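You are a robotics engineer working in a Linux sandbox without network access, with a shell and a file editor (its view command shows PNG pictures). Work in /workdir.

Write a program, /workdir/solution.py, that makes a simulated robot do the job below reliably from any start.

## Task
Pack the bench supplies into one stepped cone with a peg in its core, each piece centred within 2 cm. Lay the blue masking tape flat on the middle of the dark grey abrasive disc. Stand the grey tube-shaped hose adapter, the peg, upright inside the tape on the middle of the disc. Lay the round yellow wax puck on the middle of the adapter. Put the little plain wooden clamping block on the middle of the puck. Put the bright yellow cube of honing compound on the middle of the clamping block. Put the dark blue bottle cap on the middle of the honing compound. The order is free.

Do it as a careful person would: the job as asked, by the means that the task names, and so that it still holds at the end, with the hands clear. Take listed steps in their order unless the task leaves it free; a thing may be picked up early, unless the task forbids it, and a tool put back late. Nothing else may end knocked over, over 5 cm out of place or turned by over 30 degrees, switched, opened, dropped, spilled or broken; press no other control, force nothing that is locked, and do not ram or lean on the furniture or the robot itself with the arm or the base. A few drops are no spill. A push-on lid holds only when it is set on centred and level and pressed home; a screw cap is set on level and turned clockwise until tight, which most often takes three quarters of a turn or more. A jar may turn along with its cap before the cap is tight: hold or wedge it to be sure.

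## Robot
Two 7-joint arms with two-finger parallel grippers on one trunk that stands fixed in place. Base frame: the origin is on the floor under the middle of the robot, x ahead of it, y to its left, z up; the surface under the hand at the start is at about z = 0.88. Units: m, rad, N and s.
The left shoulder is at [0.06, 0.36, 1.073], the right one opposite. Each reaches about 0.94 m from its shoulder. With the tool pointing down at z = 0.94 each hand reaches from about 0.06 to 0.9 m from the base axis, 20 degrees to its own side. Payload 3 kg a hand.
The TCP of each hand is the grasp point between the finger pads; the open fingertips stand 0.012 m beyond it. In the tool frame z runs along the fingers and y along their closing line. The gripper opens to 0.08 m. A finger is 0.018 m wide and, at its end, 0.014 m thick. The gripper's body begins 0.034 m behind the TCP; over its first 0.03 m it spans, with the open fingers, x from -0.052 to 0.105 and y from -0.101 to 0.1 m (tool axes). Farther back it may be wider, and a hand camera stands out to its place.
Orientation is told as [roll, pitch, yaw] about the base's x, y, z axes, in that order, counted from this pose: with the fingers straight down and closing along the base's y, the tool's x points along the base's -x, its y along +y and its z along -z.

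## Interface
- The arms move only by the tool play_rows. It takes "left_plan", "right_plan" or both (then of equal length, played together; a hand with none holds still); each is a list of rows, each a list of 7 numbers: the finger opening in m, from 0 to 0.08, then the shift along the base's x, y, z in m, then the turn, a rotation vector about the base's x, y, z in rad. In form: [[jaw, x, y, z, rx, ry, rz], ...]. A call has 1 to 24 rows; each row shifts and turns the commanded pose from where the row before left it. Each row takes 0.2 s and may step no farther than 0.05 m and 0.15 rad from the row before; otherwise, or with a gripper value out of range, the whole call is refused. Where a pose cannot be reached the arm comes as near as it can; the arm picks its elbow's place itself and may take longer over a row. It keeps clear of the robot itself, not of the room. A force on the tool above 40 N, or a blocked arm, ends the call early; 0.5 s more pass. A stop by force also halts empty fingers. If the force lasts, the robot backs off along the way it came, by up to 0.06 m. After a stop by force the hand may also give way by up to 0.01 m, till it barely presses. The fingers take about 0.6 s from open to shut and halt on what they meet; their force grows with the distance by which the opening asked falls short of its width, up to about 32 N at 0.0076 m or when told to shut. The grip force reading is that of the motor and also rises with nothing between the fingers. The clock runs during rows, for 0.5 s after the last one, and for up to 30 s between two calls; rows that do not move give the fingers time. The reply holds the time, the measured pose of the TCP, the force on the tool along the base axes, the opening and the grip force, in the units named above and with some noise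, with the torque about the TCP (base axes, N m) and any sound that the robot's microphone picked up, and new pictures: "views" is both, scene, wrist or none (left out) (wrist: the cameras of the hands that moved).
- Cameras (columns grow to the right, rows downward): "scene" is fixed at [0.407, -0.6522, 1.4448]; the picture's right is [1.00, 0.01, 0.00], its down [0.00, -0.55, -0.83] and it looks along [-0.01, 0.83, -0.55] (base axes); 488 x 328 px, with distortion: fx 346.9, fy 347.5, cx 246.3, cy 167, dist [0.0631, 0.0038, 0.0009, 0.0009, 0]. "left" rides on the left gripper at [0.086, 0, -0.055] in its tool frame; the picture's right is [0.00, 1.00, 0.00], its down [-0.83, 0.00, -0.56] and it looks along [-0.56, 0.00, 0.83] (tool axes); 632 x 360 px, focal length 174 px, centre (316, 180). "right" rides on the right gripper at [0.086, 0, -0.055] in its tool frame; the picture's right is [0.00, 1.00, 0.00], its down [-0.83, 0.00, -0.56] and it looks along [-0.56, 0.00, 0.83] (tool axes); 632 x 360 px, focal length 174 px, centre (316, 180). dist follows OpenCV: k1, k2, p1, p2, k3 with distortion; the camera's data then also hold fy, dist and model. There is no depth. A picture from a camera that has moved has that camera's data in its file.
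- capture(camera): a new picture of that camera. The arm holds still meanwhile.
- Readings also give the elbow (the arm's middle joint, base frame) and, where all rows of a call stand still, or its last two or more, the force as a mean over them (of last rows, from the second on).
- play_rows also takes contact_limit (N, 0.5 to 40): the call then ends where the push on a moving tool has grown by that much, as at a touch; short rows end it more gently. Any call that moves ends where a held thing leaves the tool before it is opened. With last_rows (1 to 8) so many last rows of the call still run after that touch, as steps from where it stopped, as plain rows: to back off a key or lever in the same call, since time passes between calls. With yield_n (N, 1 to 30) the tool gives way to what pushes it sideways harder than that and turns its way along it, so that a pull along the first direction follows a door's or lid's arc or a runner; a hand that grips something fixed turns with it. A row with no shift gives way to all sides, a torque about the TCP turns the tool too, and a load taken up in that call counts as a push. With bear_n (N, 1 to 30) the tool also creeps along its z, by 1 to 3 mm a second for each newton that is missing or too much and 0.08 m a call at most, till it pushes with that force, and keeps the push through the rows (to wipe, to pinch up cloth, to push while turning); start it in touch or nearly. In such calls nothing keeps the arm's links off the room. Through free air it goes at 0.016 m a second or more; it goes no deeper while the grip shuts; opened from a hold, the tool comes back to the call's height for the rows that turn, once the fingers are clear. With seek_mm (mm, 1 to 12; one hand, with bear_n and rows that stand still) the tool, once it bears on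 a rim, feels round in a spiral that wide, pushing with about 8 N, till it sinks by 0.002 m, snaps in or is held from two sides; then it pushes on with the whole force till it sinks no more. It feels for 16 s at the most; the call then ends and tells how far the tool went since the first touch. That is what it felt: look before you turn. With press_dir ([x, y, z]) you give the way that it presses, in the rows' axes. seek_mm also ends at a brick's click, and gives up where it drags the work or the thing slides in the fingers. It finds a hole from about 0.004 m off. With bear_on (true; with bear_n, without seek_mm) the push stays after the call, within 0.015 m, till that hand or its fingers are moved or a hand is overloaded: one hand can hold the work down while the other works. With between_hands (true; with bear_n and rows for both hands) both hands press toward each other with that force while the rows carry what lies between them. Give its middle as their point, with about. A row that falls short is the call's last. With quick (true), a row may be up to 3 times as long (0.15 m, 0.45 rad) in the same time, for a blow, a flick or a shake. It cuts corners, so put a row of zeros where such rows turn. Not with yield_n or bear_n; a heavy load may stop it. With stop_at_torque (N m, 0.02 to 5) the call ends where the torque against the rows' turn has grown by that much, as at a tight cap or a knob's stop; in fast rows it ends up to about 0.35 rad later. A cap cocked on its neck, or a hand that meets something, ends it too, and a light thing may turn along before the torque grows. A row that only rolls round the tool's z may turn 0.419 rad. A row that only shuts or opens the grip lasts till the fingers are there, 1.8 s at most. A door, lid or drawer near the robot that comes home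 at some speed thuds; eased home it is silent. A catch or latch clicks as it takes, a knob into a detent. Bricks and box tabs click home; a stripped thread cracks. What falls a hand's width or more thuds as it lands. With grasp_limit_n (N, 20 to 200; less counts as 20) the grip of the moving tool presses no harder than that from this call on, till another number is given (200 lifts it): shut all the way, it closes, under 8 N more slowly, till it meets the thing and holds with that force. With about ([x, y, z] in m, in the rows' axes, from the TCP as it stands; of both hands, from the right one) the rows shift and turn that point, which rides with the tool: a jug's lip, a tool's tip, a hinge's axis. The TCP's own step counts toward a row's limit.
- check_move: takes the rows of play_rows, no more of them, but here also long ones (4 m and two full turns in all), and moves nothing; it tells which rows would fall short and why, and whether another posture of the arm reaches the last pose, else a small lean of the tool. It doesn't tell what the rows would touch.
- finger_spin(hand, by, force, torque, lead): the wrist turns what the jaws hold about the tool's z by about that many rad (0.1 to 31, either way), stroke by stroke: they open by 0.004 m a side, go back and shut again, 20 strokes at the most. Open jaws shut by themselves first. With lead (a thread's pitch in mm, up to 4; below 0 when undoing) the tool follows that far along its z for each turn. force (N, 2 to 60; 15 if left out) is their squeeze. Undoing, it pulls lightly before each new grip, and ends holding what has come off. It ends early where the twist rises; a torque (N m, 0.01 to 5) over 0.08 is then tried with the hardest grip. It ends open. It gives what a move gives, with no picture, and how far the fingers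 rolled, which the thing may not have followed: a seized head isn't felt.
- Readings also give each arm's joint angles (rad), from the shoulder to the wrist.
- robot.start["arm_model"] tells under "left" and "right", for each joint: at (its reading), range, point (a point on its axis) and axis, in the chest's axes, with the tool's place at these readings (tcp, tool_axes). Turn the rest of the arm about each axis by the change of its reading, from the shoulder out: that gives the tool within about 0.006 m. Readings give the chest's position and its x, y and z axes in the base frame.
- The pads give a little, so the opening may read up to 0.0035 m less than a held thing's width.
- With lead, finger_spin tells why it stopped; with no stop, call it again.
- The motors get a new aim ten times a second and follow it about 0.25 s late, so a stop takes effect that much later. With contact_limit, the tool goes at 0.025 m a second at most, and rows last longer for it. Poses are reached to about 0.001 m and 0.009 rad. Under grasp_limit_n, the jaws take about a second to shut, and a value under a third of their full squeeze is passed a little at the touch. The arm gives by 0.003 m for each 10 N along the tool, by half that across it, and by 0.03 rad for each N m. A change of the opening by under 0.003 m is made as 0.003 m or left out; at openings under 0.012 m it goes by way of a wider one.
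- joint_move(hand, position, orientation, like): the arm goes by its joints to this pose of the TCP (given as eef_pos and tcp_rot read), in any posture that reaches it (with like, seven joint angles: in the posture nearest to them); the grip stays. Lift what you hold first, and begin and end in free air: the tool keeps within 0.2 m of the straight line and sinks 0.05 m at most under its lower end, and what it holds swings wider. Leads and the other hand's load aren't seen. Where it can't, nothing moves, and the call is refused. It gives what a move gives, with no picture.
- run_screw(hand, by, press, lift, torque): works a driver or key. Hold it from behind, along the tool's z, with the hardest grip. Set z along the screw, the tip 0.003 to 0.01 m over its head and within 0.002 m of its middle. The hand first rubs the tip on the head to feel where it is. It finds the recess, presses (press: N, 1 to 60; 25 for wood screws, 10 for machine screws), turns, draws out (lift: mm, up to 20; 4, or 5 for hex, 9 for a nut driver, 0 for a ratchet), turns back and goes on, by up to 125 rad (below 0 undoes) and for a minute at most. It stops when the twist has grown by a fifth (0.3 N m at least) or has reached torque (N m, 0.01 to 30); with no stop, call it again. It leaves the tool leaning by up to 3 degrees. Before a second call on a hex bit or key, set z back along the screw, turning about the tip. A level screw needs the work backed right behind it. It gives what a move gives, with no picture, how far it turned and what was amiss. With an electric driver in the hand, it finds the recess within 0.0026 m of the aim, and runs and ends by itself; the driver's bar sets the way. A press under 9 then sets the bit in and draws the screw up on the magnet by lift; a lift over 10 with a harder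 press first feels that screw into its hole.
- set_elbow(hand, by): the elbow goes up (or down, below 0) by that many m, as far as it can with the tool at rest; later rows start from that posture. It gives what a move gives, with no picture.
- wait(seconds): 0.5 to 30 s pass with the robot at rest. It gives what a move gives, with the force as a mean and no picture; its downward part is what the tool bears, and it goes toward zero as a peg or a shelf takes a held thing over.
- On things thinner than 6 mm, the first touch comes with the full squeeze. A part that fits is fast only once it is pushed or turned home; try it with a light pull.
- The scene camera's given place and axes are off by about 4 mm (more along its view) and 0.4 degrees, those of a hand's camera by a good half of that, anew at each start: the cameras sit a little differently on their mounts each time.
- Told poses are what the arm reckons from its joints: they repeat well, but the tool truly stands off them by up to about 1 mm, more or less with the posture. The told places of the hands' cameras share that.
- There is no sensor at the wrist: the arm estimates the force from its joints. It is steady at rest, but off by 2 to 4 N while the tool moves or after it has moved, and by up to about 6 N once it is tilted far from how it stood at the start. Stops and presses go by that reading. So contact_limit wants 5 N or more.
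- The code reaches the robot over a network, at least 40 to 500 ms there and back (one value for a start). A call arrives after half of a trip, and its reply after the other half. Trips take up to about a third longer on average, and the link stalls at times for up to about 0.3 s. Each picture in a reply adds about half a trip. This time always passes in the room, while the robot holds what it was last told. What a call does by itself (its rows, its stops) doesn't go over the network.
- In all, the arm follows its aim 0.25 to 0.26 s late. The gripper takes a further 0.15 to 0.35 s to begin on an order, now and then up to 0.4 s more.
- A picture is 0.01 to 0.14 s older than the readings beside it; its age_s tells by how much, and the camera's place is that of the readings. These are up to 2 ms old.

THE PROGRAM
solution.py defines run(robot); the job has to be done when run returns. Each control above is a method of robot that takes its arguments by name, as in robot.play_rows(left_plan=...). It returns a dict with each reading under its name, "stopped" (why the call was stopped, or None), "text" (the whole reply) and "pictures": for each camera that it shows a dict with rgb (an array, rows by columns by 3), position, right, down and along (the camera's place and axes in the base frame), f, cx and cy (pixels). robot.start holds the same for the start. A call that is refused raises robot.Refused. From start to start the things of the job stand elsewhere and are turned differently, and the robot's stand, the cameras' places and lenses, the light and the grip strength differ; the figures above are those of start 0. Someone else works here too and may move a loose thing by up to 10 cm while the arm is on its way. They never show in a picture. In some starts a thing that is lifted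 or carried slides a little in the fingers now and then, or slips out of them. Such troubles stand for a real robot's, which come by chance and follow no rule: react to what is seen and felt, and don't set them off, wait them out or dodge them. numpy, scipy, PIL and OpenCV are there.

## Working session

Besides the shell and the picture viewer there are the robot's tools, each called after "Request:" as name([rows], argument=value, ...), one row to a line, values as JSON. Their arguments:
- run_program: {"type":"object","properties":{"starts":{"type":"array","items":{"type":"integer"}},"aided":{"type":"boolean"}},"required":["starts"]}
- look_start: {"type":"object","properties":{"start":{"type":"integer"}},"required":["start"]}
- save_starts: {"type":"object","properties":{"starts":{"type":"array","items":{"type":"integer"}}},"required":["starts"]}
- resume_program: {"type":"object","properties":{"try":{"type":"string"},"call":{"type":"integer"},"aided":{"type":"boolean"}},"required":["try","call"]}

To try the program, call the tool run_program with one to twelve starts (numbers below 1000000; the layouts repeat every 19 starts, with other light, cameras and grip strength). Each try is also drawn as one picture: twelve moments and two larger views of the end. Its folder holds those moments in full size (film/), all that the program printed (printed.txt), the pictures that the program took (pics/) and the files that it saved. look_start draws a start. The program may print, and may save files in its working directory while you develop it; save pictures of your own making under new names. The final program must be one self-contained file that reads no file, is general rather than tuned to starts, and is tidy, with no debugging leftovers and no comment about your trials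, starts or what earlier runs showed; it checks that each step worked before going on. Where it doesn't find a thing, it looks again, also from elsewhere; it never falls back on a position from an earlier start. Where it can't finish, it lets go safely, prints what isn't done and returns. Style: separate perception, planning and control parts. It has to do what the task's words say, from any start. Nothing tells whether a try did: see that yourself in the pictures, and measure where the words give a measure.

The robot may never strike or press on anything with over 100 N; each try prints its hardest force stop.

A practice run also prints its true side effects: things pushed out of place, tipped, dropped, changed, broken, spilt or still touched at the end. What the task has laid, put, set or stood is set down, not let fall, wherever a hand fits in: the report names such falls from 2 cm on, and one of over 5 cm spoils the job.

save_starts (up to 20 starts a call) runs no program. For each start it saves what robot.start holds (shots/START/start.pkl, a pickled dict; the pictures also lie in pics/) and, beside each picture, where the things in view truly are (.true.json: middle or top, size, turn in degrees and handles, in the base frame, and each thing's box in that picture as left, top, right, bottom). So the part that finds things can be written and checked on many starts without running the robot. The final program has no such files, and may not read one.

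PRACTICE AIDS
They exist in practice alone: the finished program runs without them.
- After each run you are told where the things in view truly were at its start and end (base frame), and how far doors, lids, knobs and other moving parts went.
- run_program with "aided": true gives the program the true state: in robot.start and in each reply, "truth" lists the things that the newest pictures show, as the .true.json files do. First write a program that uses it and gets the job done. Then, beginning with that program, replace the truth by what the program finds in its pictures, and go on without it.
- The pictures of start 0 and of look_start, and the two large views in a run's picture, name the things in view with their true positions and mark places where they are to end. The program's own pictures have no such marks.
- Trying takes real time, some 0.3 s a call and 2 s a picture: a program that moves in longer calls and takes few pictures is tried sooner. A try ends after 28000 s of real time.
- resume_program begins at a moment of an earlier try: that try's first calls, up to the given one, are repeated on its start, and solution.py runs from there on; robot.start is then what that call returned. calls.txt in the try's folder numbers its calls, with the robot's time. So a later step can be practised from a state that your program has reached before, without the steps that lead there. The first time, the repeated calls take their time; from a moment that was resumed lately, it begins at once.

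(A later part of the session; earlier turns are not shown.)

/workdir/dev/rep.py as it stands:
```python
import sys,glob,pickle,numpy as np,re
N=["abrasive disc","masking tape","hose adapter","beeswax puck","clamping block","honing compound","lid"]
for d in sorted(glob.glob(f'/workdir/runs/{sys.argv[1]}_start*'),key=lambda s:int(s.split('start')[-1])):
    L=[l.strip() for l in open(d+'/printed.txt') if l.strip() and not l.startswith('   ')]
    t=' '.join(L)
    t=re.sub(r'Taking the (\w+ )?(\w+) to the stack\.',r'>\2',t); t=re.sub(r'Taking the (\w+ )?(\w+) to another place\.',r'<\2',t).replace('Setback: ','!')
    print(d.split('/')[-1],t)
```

View /workdir/runs/033_start900003/film.png

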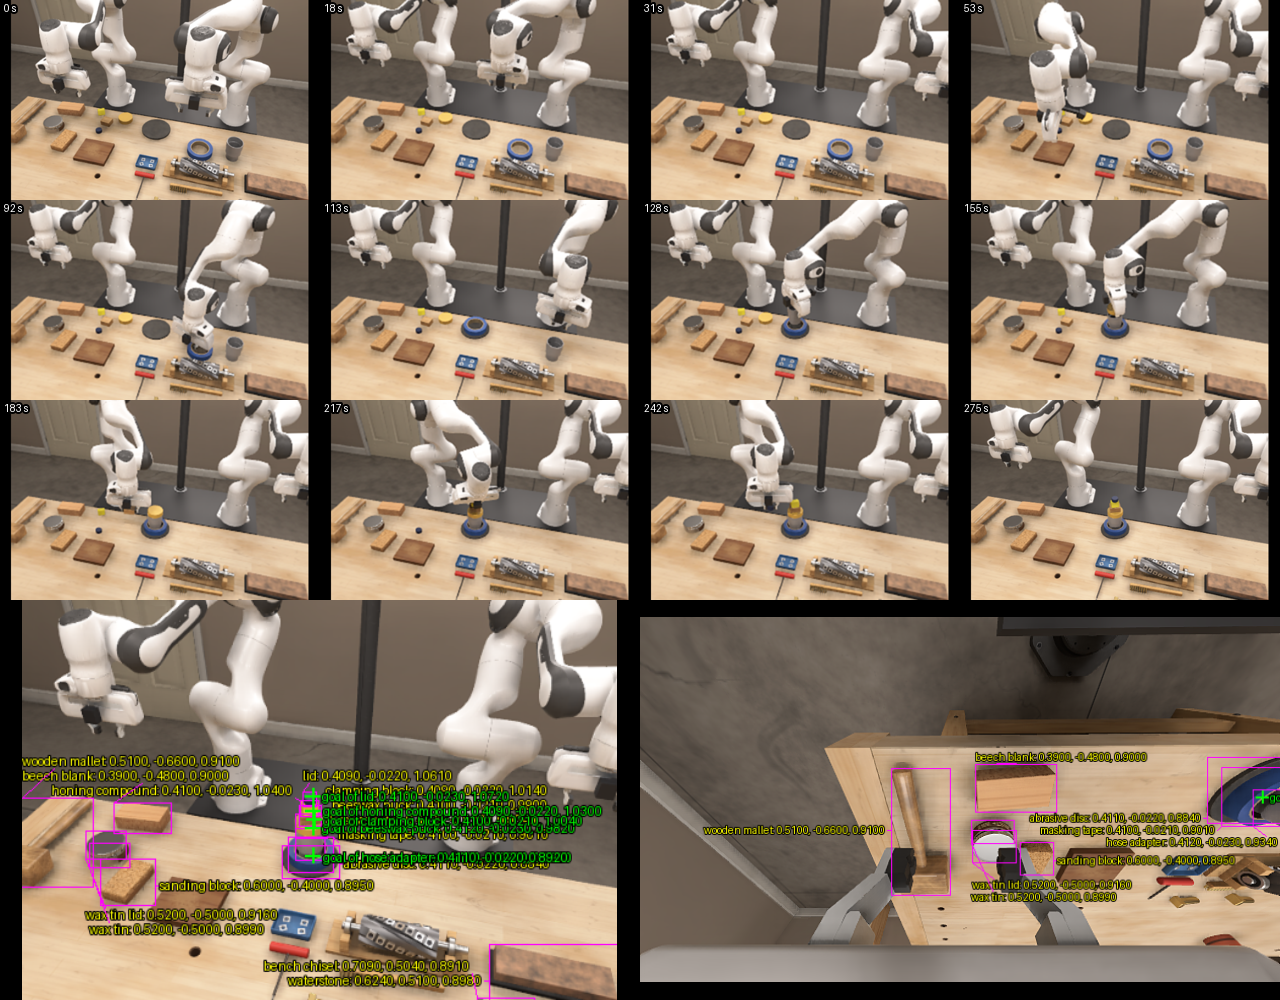

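Request:
run_program(starts=[900013,900014,900015,900016,900017,900018])

```text
start 900013: the program ran to its end; ended at 298 s after 166 calls; force stops 0; side effects: none; picture: runs/035_start900013/film.png
truly, at the start (base frame, m): masking tape middle [0.4, 0.272, 0.892], turned -41.0 degrees; abrasive disc middle [0.425, 0.073, 0.884], turned 72.0 degrees; hose adapter middle [0.387, 0.409, 0.925], turned -103.0 degrees; beeswax puck middle [0.405, -0.259, 0.891], turned 72.0 degrees; clamping block middle [0.735, -0.104, 0.893], turned -121.0 degrees; honing compound middle [0.379, -0.155, 0.893], turned -66.0 degrees; lid middle [0.586, -0.28, 0.888], turned -90.0 degrees; worn carbide insert middle [0.629, 0.22, 0.954], turned -108.0 degrees; helical cutterhead middle [0.629, 0.23, 0.923], turned -90.0 degrees; cutterhead cradle middle [0.629, 0.22, 0.903], turned -90.0 degrees; carbide insert middle [0.612, -0.02, 0.885], turned -81.0 degrees; brass brush middle [0.711, 0.219, 0.889], turned -87.0 degrees; walnut panel middle [0.715, -0.24, 0.889], turned -90.0 degrees; carbide insert middle [0.636, -0.02, 0.885], turned -63.0 degrees; insert tray middle [0.624, 0.0, 0.888], turned -90.0 degrees; carbide insert middle [0.612, 0.02, 0.885], turned -90.0 degrees
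truly, at the end (base frame, m): masking tape middle [0.424, 0.073, 0.901], turned -41.0 degrees; abrasive disc middle [0.425, 0.073, 0.884], turned 72.0 degrees; hose adapter middle [0.426, 0.073, 0.934], turned -133.0 degrees; beeswax puck middle [0.425, 0.075, 0.99], turned 72.0 degrees; clamping block middle [0.425, 0.073, 1.014], turned -120.0 degrees; honing compound middle [0.426, 0.072, 1.04], turned -37.0 degrees; lid middle [0.426, 0.072, 1.061], turned -30.0 degrees; beech blank middle [0.48, -0.48, 0.9], turned -85.0 degrees; wax tin lid middle [0.61, -0.5, 0.916], turned -90.0 degrees; wax tin middle [0.61, -0.5, 0.899], turned -90.0 degrees; waterstone middle [0.624, 0.51, 0.898], turned -90.0 degrees; wooden mallet middle [0.6, -0.66, 0.91], turned 2.0 degrees; bench chisel middle [0.709, 0.504, 0.891], turned 180.0 degrees
Taking the masking tape to the stack.
Taking the hose adapter to the stack.
Taking the wax puck to the stack.
Taking the clamping block to the stack.
Taking the honing compound to the stack.
Taking the bottle cap to the stack.
The stack is complete.

start 900014: the program ran to its end; ended at 398 s after 197 calls; force stops 0; side effects: none; picture: runs/035_start900014/film.png
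truly, at the start (base frame, m): masking tape middle [0.418, 0.177, 0.892], turned -172.0 degrees; abrasive disc middle [0.45, -0.064, 0.884], turned -5.0 degrees; hose adapter middle [0.327, 0.418, 0.925], turned -124.0 degrees; beeswax puck middle [0.364, -0.422, 0.891], turned -80.0 degrees; clamping block middle [0.613, -0.167, 0.893], turned -11.0 degrees; honing compound middle [0.312, -0.226, 0.893], turned 2.0 degrees; lid middle [0.48, -0.361, 0.888], turned -90.0 degrees; worn carbide insert middle [0.579, 0.17, 0.954], turned -108.0 degrees; insert screw middle [0.579, 0.17, 0.951], turned -90.0 degrees; helical cutterhead middle [0.579, 0.18, 0.923], turned -90.0 degrees; cutterhead cradle middle [0.579, 0.17, 0.903], turned -90.0 degrees; brass brush middle [0.661, 0.169, 0.889], turned -87.0 degrees; carbide insert middle [0.562, -0.03, 0.885], turned -90.0 degrees; carbide insert middle [0.586, -0.03, 0.885], turned -72.0 degrees; insert tray middle [0.574, -0.05, 0.888], turned -90.0 degrees; star wrench middle [0.69, -0.04, 0.889], turned -90.0 degrees
truly, at the end (base frame, m): masking tape middle [0.45, -0.065, 0.901], turned -172.0 degrees; abrasive disc middle [0.45, -0.064, 0.884], turned -5.0 degrees; hose adapter middle [0.452, -0.064, 0.934], turned 176.0 degrees; beeswax puck middle [0.449, -0.065, 0.99], turned 40.0 degrees; clamping block middle [0.448, -0.065, 1.014], turned 20.0 degrees; honing compound middle [0.45, -0.066, 1.04], turned -60.0 degrees; lid middle [0.451, -0.068, 1.061], turned -60.0 degrees; beech blank middle [0.374, -0.561, 0.9], turned -85.0 degrees; wax tin lid middle [0.504, -0.581, 0.916], turned -90.0 degrees; wax tin middle [0.504, -0.581, 0.899], turned -90.0 degrees; waterstone middle [0.574, 0.46, 0.898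], turned -90.0 degrees; sanding block middle [0.584, -0.481, 0.895], turned -5.0 degrees; wooden mallet middle [0.494, -0.741, 0.91], turned 2.0 degrees; pine board middle [0.464, 0.84, 0.894], turned -90.0 degrees; low-angle block plane middle [0.634, 0.736, 0.906], turned -86.0 degrees; bench chisel middle [0.659, 0.454, 0.891], turned 180.0 degrees
Taking the masking tape to the stack.
Taking the hose adapter to the stack.
Setback: the hose adapter is not where it was.
Taking the hose adapter to the stack.
Taking the wax puck to the stack.
Taking the clamping block to the stack.
Taking the honing compound to the stack.
Taking the bottle cap to the stack.
The stack is complete.

start 900015: the program ran to its end; ended at 284 s after 174 calls; force stops 0; side effects: none; picture: runs/035_start900015/film.png
truly, at the start (base frame, m): masking tape middle [0.451, 0.225, 0.892], turned -97.0 degrees; abrasive disc middle [0.382, 0.04, 0.884], turned -43.0 degrees; hose adapter middle [0.378, 0.473, 0.925], turned -7.0 degrees; beeswax puck middle [0.321, -0.19, 0.891], turned -162.0 degrees; clamping block middle [0.455, -0.169, 0.893], turned -26.0 degrees; honing compound middle [0.297, -0.32, 0.893], turned -96.0 degrees; lid middle [0.442, -0.23, 0.888], turned -90.0 degrees; worn carbide insert middle [0.579, 0.27, 0.954], turned -108.0 degrees; helical cutterhead middle [0.579, 0.28, 0.923], turned -90.0 degrees; sanding block middle [0.546, -0.35, 0.895], turned -5.0 degrees; walnut panel middle [0.571, -0.19, 0.889], turned -90.0 degrees; cutterhead cradle middle [0.579, 0.27, 0.903], turned -90.0 degrees; wax tin lid middle [0.466, -0.45, 0.916], turned -90.0 degrees; brass brush middle [0.661, 0.269, 0.889], turned -87.0 degrees; wax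 tin middle [0.466, -0.45, 0.899], turned -90.0 degrees; carbide insert middle [0.562, 0.07, 0.885], turned -90.0 degrees
truly, at the end (base frame, m): masking tape middle [0.381, 0.039, 0.901], turned -97.0 degrees; abrasive disc middle [0.382, 0.04, 0.884], turned -43.0 degrees; hose adapter middle [0.382, 0.04, 0.934], turned -67.0 degrees; beeswax puck middle [0.38, 0.041, 0.99], turned -162.0 degrees; clamping block middle [0.38, 0.04, 1.014], turned -27.0 degrees; honing compound middle [0.38, 0.04, 1.04], turned -127.0 degrees; lid middle [0.381, 0.039, 1.061], turned -60.0 degrees; beech blank middle [0.336, -0.43, 0.9], turned -85.0 degrees; wax tin lid middle [0.466, -0.45, 0.916], turned -90.0 degrees; wax tin middle [0.466, -0.45, 0.899], turned -90.0 degrees; wooden mallet middle [0.456, -0.61, 0.91], turned 2.0 degrees; waterstone middle [0.574, 0.56, 0.898], turned -90.0 degrees; sanding block middle [0.546, -0.35, 0.895], turned -5.0 degrees; worn carbide insert middle [0.579, 0.27, 0.954], turned -108.0 degrees; insert screw middle [0.579, 0.27, 0.951], turned -90.0 degrees; helical cutterhead middle [0.579, 0.28, 0.923], turned -90.0 degrees
Taking the masking tape to the stack.
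Taking the hose adapter to the stack.
Taking the wax puck to the stack.
Taking the clamping block to the stack.
Taking the honing compound to the stack.
Taking the bottle cap to the stack.
The stack is complete.

start 900016: the program ran to its end; ended at 352 s after 190 calls; force stops 0; side effects: none; picture: runs/035_start900016/film.png
truly, at the start (base frame, m): masking tape middle [0.435, 0.098, 0.892], turned 99.0 degrees; abrasive disc middle [0.514, -0.095, 0.884], turned -85.0 degrees; hose adapter middle [0.484, 0.323, 0.925], turned -164.0 degrees; beeswax puck middle [0.707, -0.164, 0.891], turned -159.0 degrees; clamping block middle [0.415, -0.31, 0.893], turned 71.0 degrees; honing compound middle [0.556, -0.282, 0.893], turned -106.0 degrees; lid middle [0.58, -0.336, 0.888], turned -90.0 degrees; worn carbide insert middle [0.679, 0.22, 0.954], turned -108.0 degrees; helical cutterhead middle [0.679, 0.23, 0.923], turned -90.0 degrees; cutterhead cradle middle [0.679, 0.22, 0.903], turned -90.0 degrees; carbide insert middle [0.662, 0.02, 0.885], turned -90.0 degrees; brass brush middle [0.761, 0.219, 0.889], turned -87.0 degrees; carbide insert middle [0.686, 0.02, 0.885], turned -72.0 degrees; insert tray middle [0.674, 0.0, 0.888], turned -90.0 degrees; carbide insert middle [0.662, -0.02, 0.885], turned -81.0 degrees; beech blank middle [0.474, -0.536, 0.9], turned -85.0 degrees
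truly, at the end (base frame, m): masking tape middle [0.513, -0.095, 0.901], turned 99.0 degrees; abrasive disc middle [0.514, -0.095, 0.884], turned -85.0 degrees; hose adapter middle [0.514, -0.095, 0.934], turned 167.0 degrees; beeswax puck middle [0.512, -0.095, 0.99], turned -69.0 degrees; clamping block middle [0.512, -0.095, 1.014], turned 101.0 degrees; honing compound middle [0.513, -0.095, 1.04], turned -76.0 degrees; lid middle [0.513, -0.098, 1.061], turned -60.0 degrees; beech blank middle [0.474, -0.536, 0.9], turned -85.0 degrees; wax tin lid middle [0.604, -0.556, 0.916], turned -90.0 degrees; wax tin middle [0.604, -0.556, 0.899], turned -90.0 degrees; waterstone middle [0.674, 0.51, 0.898], turned -90.0 degrees; wooden mallet middle [0.594, -0.716, 0.91], turned 2.0 degrees; sanding block middle [0.684, -0.456, 0.895], turned -5.0 degrees
Taking the masking tape to the stack.
Taking the hose adapter to the stack.
Setback: the hose adapter is not where it was.
Taking the hose adapter to the stack.
Taking the wax puck to the stack.
Taking the clamping block to the stack.
Taking the honing compound to the stack.
Taking the bottle cap to the stack.
The stack is complete.

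start 900017: the program ran to its end; ended at 375 s after 200 calls; force stops 0; side effects: none; picture: runs/035_start900017/film.png
truly, at the start (base frame, m): masking tape middle [0.424, 0.288, 0.892], turned 10.0 degrees; abrasive disc middle [0.433, 0.106, 0.884], turned -75.0 degrees; hose adapter middle [0.302, 0.608, 0.925], turned 82.0 degrees; beeswax puck middle [0.367, -0.134, 0.891], turned -3.0 degrees; clamping block middle [0.715, -0.094, 0.893], turned -35.0 degrees; honing compound middle [0.3, -0.353, 0.893], turned 108.0 degrees; lid middle [0.48, -0.183, 0.888], turned -90.0 degrees; worn carbide insert middle [0.579, 0.22, 0.954], turned -108.0 degrees; insert screw middle [0.579, 0.22, 0.951], turned -90.0 degrees; helical cutterhead middle [0.579, 0.23, 0.923], turned -90.0 degrees; cutterhead cradle middle [0.579, 0.22, 0.903], turned -90.0 degrees; bench dog middle [0.734, 0.269, 0.891], turned -10.0 degrees; brass brush middle [0.661, 0.219, 0.889], turned -87.0 degrees; waterstone middle [0.574, 0.51, 0.898], turned -90.0 degrees; bench chisel middle [0.659, 0.504, 0.891], turned 180.0 degrees; walnut panel middle [0.609, -0.143, 0.889], turned -90.0 degrees
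truly, at the end (base frame, m): masking tape middle [0.432, 0.107, 0.901], turned 10.0 degrees; abrasive disc middle [0.433, 0.106, 0.884], turned -75.0 degrees; hose adapter middle [0.435, 0.107, 0.934], turned 24.0 degrees; beeswax puck middle [0.433, 0.107, 0.99], turned -3.0 degrees; clamping block middle [0.431, 0.105, 1.014], turned 56.0 degrees; honing compound middle [0.432, 0.105, 1.04], turned 79.0 degrees; lid middle [0.433, 0.106, 1.061], turned -90.0 degrees; beech blank middle [0.374, -0.383, 0.9], turned -85.0 degrees; wax tin lid middle [0.504, -0.403, 0.916], turned -90.0 degrees; wooden mallet middle [0.494, -0.563, 0.91], turned 2.0 degrees; wax tin middle [0.504, -0.403, 0.899], turned -90.0 degrees; waterstone middle [0.574, 0.51, 0.898], turned -90.0 degrees; bench chisel middle [0.659, 0.504, 0.891], turned 180.0 degrees; pine board middle [0.465, 0.89, 0.894], turned -90.0 degrees; low-angle block plane middle [0.634, 0.785, 0.906], turned -86.0 degrees; sanding block middle [0.584, -0.303, 0.895], turned -5.0 degrees
Taking the masking tape to the stack.
Setback: the masking tape is not where it was.
Taking the masking tape to the stack.
Taking the hose adapter to the stack.
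Taking the wax puck to the stack.
Taking the clamping block to the stack.
Taking the honing compound to the stack.
Taking the bottle cap to the stack.
The stack is complete.

start 900018: the program ran to its end; ended at 357 s after 194 calls; force stops 0; side effects: none; picture: runs/035_start900018/film.png
truly, at the start (base frame, m): masking tape middle [0.437, 0.393, 0.892], turned 96.0 degrees; abrasive disc middle [0.46, 0.13, 0.884], turned -92.0 degrees; hose adapter middle [0.49, 0.592, 0.925], turned 87.0 degrees; beeswax puck middle [0.376, -0.059, 0.891], turned -122.0 degrees; clamping block middle [0.48, -0.103, 0.893], turned 66.0 degrees; honing compound middle [0.466, -0.177, 0.893], turned -151.0 degrees; lid middle [0.53, -0.175, 0.888], turned -90.0 degrees; walnut panel middle [0.659, -0.135, 0.889], turned -90.0 degrees; carbide insert middle [0.612, 0.03, 0.885], turned -81.0 degrees; carbide insert middle [0.636, 0.03, 0.885], turned -63.0 degrees; worn carbide insert middle [0.629, 0.27, 0.954], turned -108.0 degrees; insert tray middle [0.624, 0.05, 0.888], turned -90.0 degrees; carbide insert middle [0.612, 0.07, 0.885], turned -90.0 degrees; carbide insert middle [0.636, 0.07, 0.885], turned -72.0 degrees; helical cutterhead middle [0.629, 0.28, 0.923], turned -90.0 degrees; waterstone middle [0.624, 0.56, 0.898], turned -90.0 degrees
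truly, at the end (base frame, m): masking tape middle [0.459, 0.13, 0.901], turned 66.0 degrees; abrasive disc middle [0.46, 0.13, 0.884], turned -92.0 degrees; hose adapter middle [0.46, 0.13, 0.934], turned 58.0 degrees; beeswax puck middle [0.458, 0.131, 0.99], turned -122.0 degrees; clamping block middle [0.459, 0.129, 1.014], turned 66.0 degrees; honing compound middle [0.46, 0.129, 1.04], turned -121.0 degrees; lid middle [0.458, 0.126, 1.061], turned -91.0 degrees; beech blank middle [0.424, -0.375, 0.9], turned -85.0 degrees; wax tin lid middle [0.554, -0.395, 0.916], turned -90.0 degrees; wooden mallet middle [0.544, -0.555, 0.91], turned 2.0 degrees; wax tin middle [0.554, -0.395, 0.899], turned -90.0 degrees; waterstone middle [0.624, 0.56, 0.898], turned -90.0 degrees
Taking the masking tape to the stack.
Taking the hose adapter to the stack.
Setback: the hose adapter is not where it was.
Taking the hose adapter to the stack.
Taking the wax puck to the stack.
Taking the clamping block to the stack.
Taking the honing compound to the stack.
Taking the bottle cap to the stack.
The stack is complete.
```

```bash
cd /workdir; cmp solution.py dev/solution_v4.py && echo same; grep -nE "open\(|imread|imwrite|pickle|truth|np\.save|np\.load|\bstart [0-9]|trial|debug|TODO|time\.sleep" solution.py; sed -n 1,40p solution.py; for k in 033 034 035; do python3 dev/rep.py $k; done; tail -n 75 solution.py
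```

```text
same
"""Stacks the bench supplies into one stepped cone.

The file has four parts: the models of the pieces and the hand, perception
(silhouette fitting in the hand cameras' pictures), planning (grips, set-downs
and carrying paths) and control (the arms and the job itself).
"""
import heapq
import math
from collections import Counter
from dataclasses import dataclass, replace
from enum import Enum

import cv2
import numpy as np
from scipy import ndimage
from scipy.optimize import least_squares
from scipy.spatial import ConvexHull
from scipy.spatial.transform import Rotation

# =============================================================================
# Models
# =============================================================================

BENCH_Z = 0.88
UP = np.array([0.0, 0.0, 1.0])
TOOL_DOWN = np.diag([-1.0, 1.0, -1.0])
SHOULDERS = {"left": np.array([0.06, 0.36, 1.073]), "right": np.array([0.06, -0.36, 1.073])}
HANDS = tuple(SHOULDERS)
SIDES = {"left": 1.0, "right": -1.0}


def turn(vector):
    """The rotation matrix of a rotation vector."""
    return cv2.Rodrigues(np.asarray(vector, float))[0]


def turn_between(start, end):
    """The rotation vector, about the base's axes, from one orientation to another."""
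    return Rotation.from_matrix(end @ start.T).as_rotvec()

033_start900000 >tape The masking tape has slid in the fingers. >adapter >puck >block >compound >cap The stack is complete.
033_start900001 >tape The masking tape has slid in the fingers. >adapter >puck >block !the clamping block is not where it was. >block >compound >cap The stack is complete.
033_start900002 >tape >adapter >puck >block >compound >cap The stack is complete.
033_start900003 >tape The masking tape has slid in the fingers. >adapter >puck >block >compound >cap The stack is complete.
033_start900004 >tape >adapter >puck >block >compound >cap The stack is complete.
033_start900005 >tape >adapter >puck >block >compound >cap The stack is complete.
033_start900006 >tape !the masking tape is not where it was. >tape >adapter >puck The wax puck has slid in the fingers. >block >compound >cap The stack is complete.
034_start900007 >tape >adapter >puck >block >compound >cap The stack is complete.
034_start900008 >tape >adapter >puck >block >compound >cap The stack is complete.
034_start900009 >tape >adapter >puck !the wax puck is not where it was. >puck >block >compound >cap The stack is complete.
034_start900010 >tape >adapter >puck >block >compound >cap The stack is complete.
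034_start900011 >tape !the masking tape is not where it was. >tape >adapter >puck >block >compound >cap The stack is complete.
034_start900012 >tape >adapter >puck >block >compound >cap The stack is complete.
035_start900013 >tape >adapter >puck >block >compound >cap The stack is complete.
035_start900014 >tape >adapter !the hose adapter is not where it was. >adapter >puck >block >compound >cap The stack is complete.
035_start900015 >tape >adapter >puck >block >compound >cap The stack is complete.
035_start900016 >tape >adapter !the hose adapter is not where it was. >adapter >puck >block >compound >cap The stack is complete.
035_start900017 >tape !the masking tape is not where it was. >tape >adapter >puck >block >compound >cap The stack is complete.
035_start900018 >tape >adapter !the hose adapter is not where it was. >adapter >puck >block >compound >cap The stack is complete.
        try:
            self.deliver(arm, move, load, onto_stack=False)
        except Setback as setback:
            print(f"Setback: {setback}.")
            if arm.is_holding:
                arm.sink_till_touch()
            self.withdraw(arm, move)

    def watch(self, arm, move, load):
        """Checks that the load is still held, and how; gives the picture."""
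        if not arm.is_holding:
            raise Setback(f"the {move.piece.name} slipped out of the fingers")
        view = arm.look()
        if load.watch(view):
            print(f"The {move.piece.name} has slid in the fingers.")
        move.in_tool = load.in_tool
        return view

    def carry(self, arm, move, load, onto_stack):
        """Brings the load over its goal, leg by leg."""
        for _ in range(12):
            path = plan_carry(move, arm.tool, move.tool_at(move.goal), Surroundings(self.scene))
            if not path:
                raise Setback(f"there is no way on with the {move.piece.name}")
            leg = first_leg(path)
            ran = arm.follow(leg, stride=0.03)
            view = self.watch(arm, move, load)
            if not ran:
                raise Setback(f"the hand was held up with the {move.piece.name}")
            if leg is path:
                if onto_stack:
                    self.aim_at_stack(view, move, load)
                if apart(arm.tool.place, move.tool_at(move.goal).place) < 0.008:
                    return
        raise Setback(f"the {move.piece.name} did not get to its goal")

    def aim_at_stack(self, view, move, load):
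        """Checks the stack under the load and sets the goal by it."""
        piece = move.piece
        held = solids({piece: view.tool @ load.in_tool})
        verdicts = self.scene.check([view], PIECES[:PIECES.index(piece)], held).values()
        if self.undone()[0] is not piece or (Verdict.DOUBTFUL in verdicts
                                             and Verdict.SEEN not in verdicts):
            raise Setback("the stack is not as it was left")
        spot = stack_spot(piece, self.scene.poses)
        move.goal = piece.resting(move.goal.axes, spot, spot[2])

    def lower(self, arm, move, load):
        """Lowers the load till it touches; tells whether it then stands on its goal."""
        end = move.tool_at(move.goal)
        over = end.shifted(UP * (arm.tool.place[2] - end.place[2]))
        arm.follow([over, end.shifted(UP * 0.005)], stride=0.005, contact_limit=6)
        touched = False
        for _ in range(2):
            if arm.is_holding:
                touched = not arm.follow([end.shifted(-UP * 0.012)], stride=0.001, contact_limit=5)
                if arm.is_holding and touched and abs(arm.tool.place[2] - end.place[2]) < 0.003:
                    return True
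        self.watch(arm, move, load)
        resting = arm.tool @ load.in_tool
        return (touched and apart(resting.place, move.goal.place) < 0.008
                and abs(move.piece.foot(resting) - move.piece.foot(move.goal)) < 0.012)


def names(pieces):
    return ", ".join(piece.name for piece in pieces)


def run(robot):
    job = Job(robot)
    try:
        job.build()
    except Exception as error:    # whatever went wrong, the hands still have to let go safely
        print(f"Stopping: {error}.")
    job.finish()
```

View /workdir/runs/035_start900018/film.png

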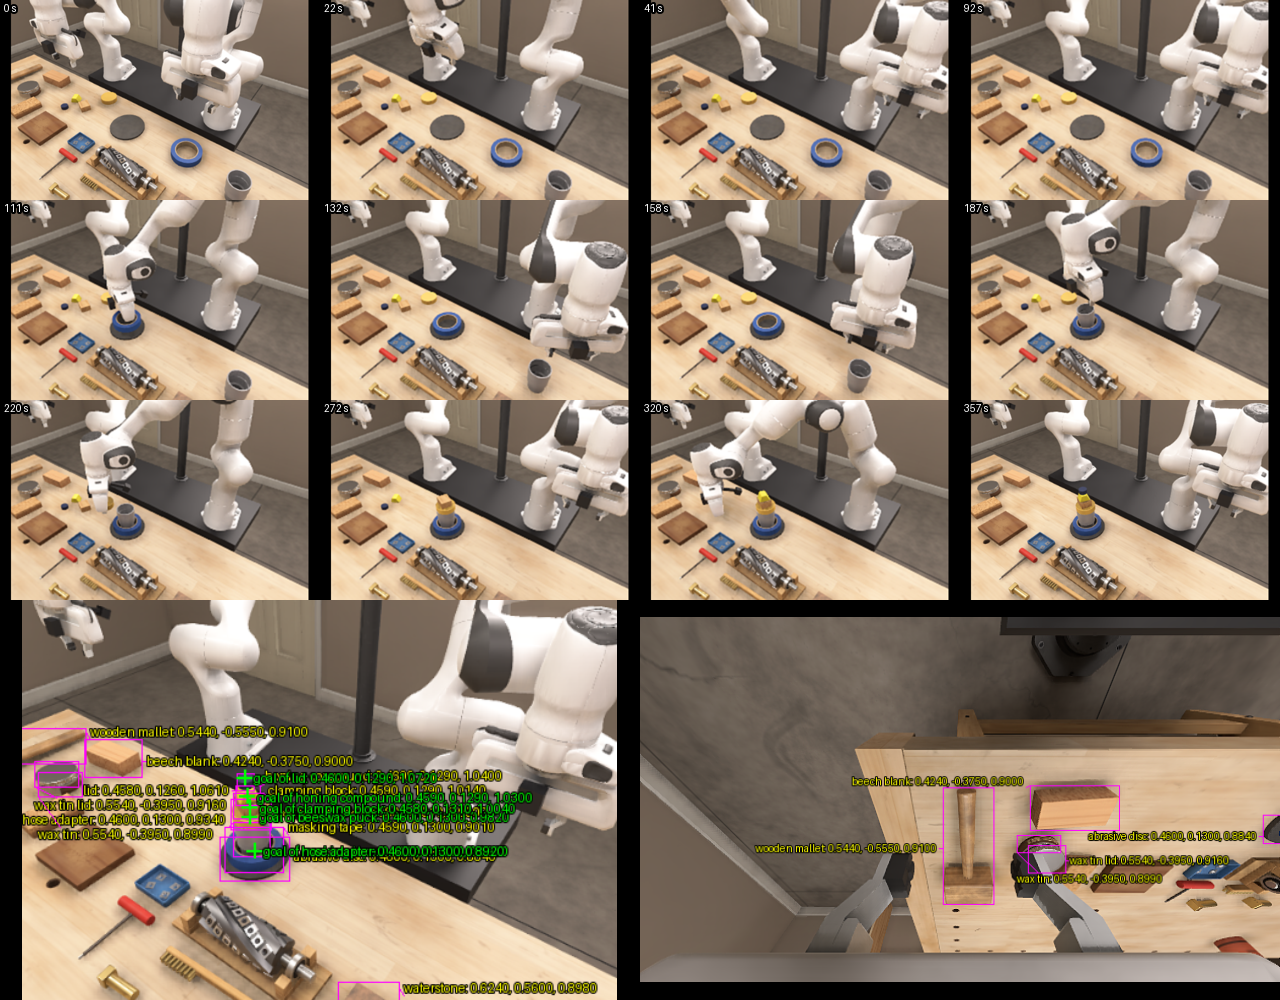

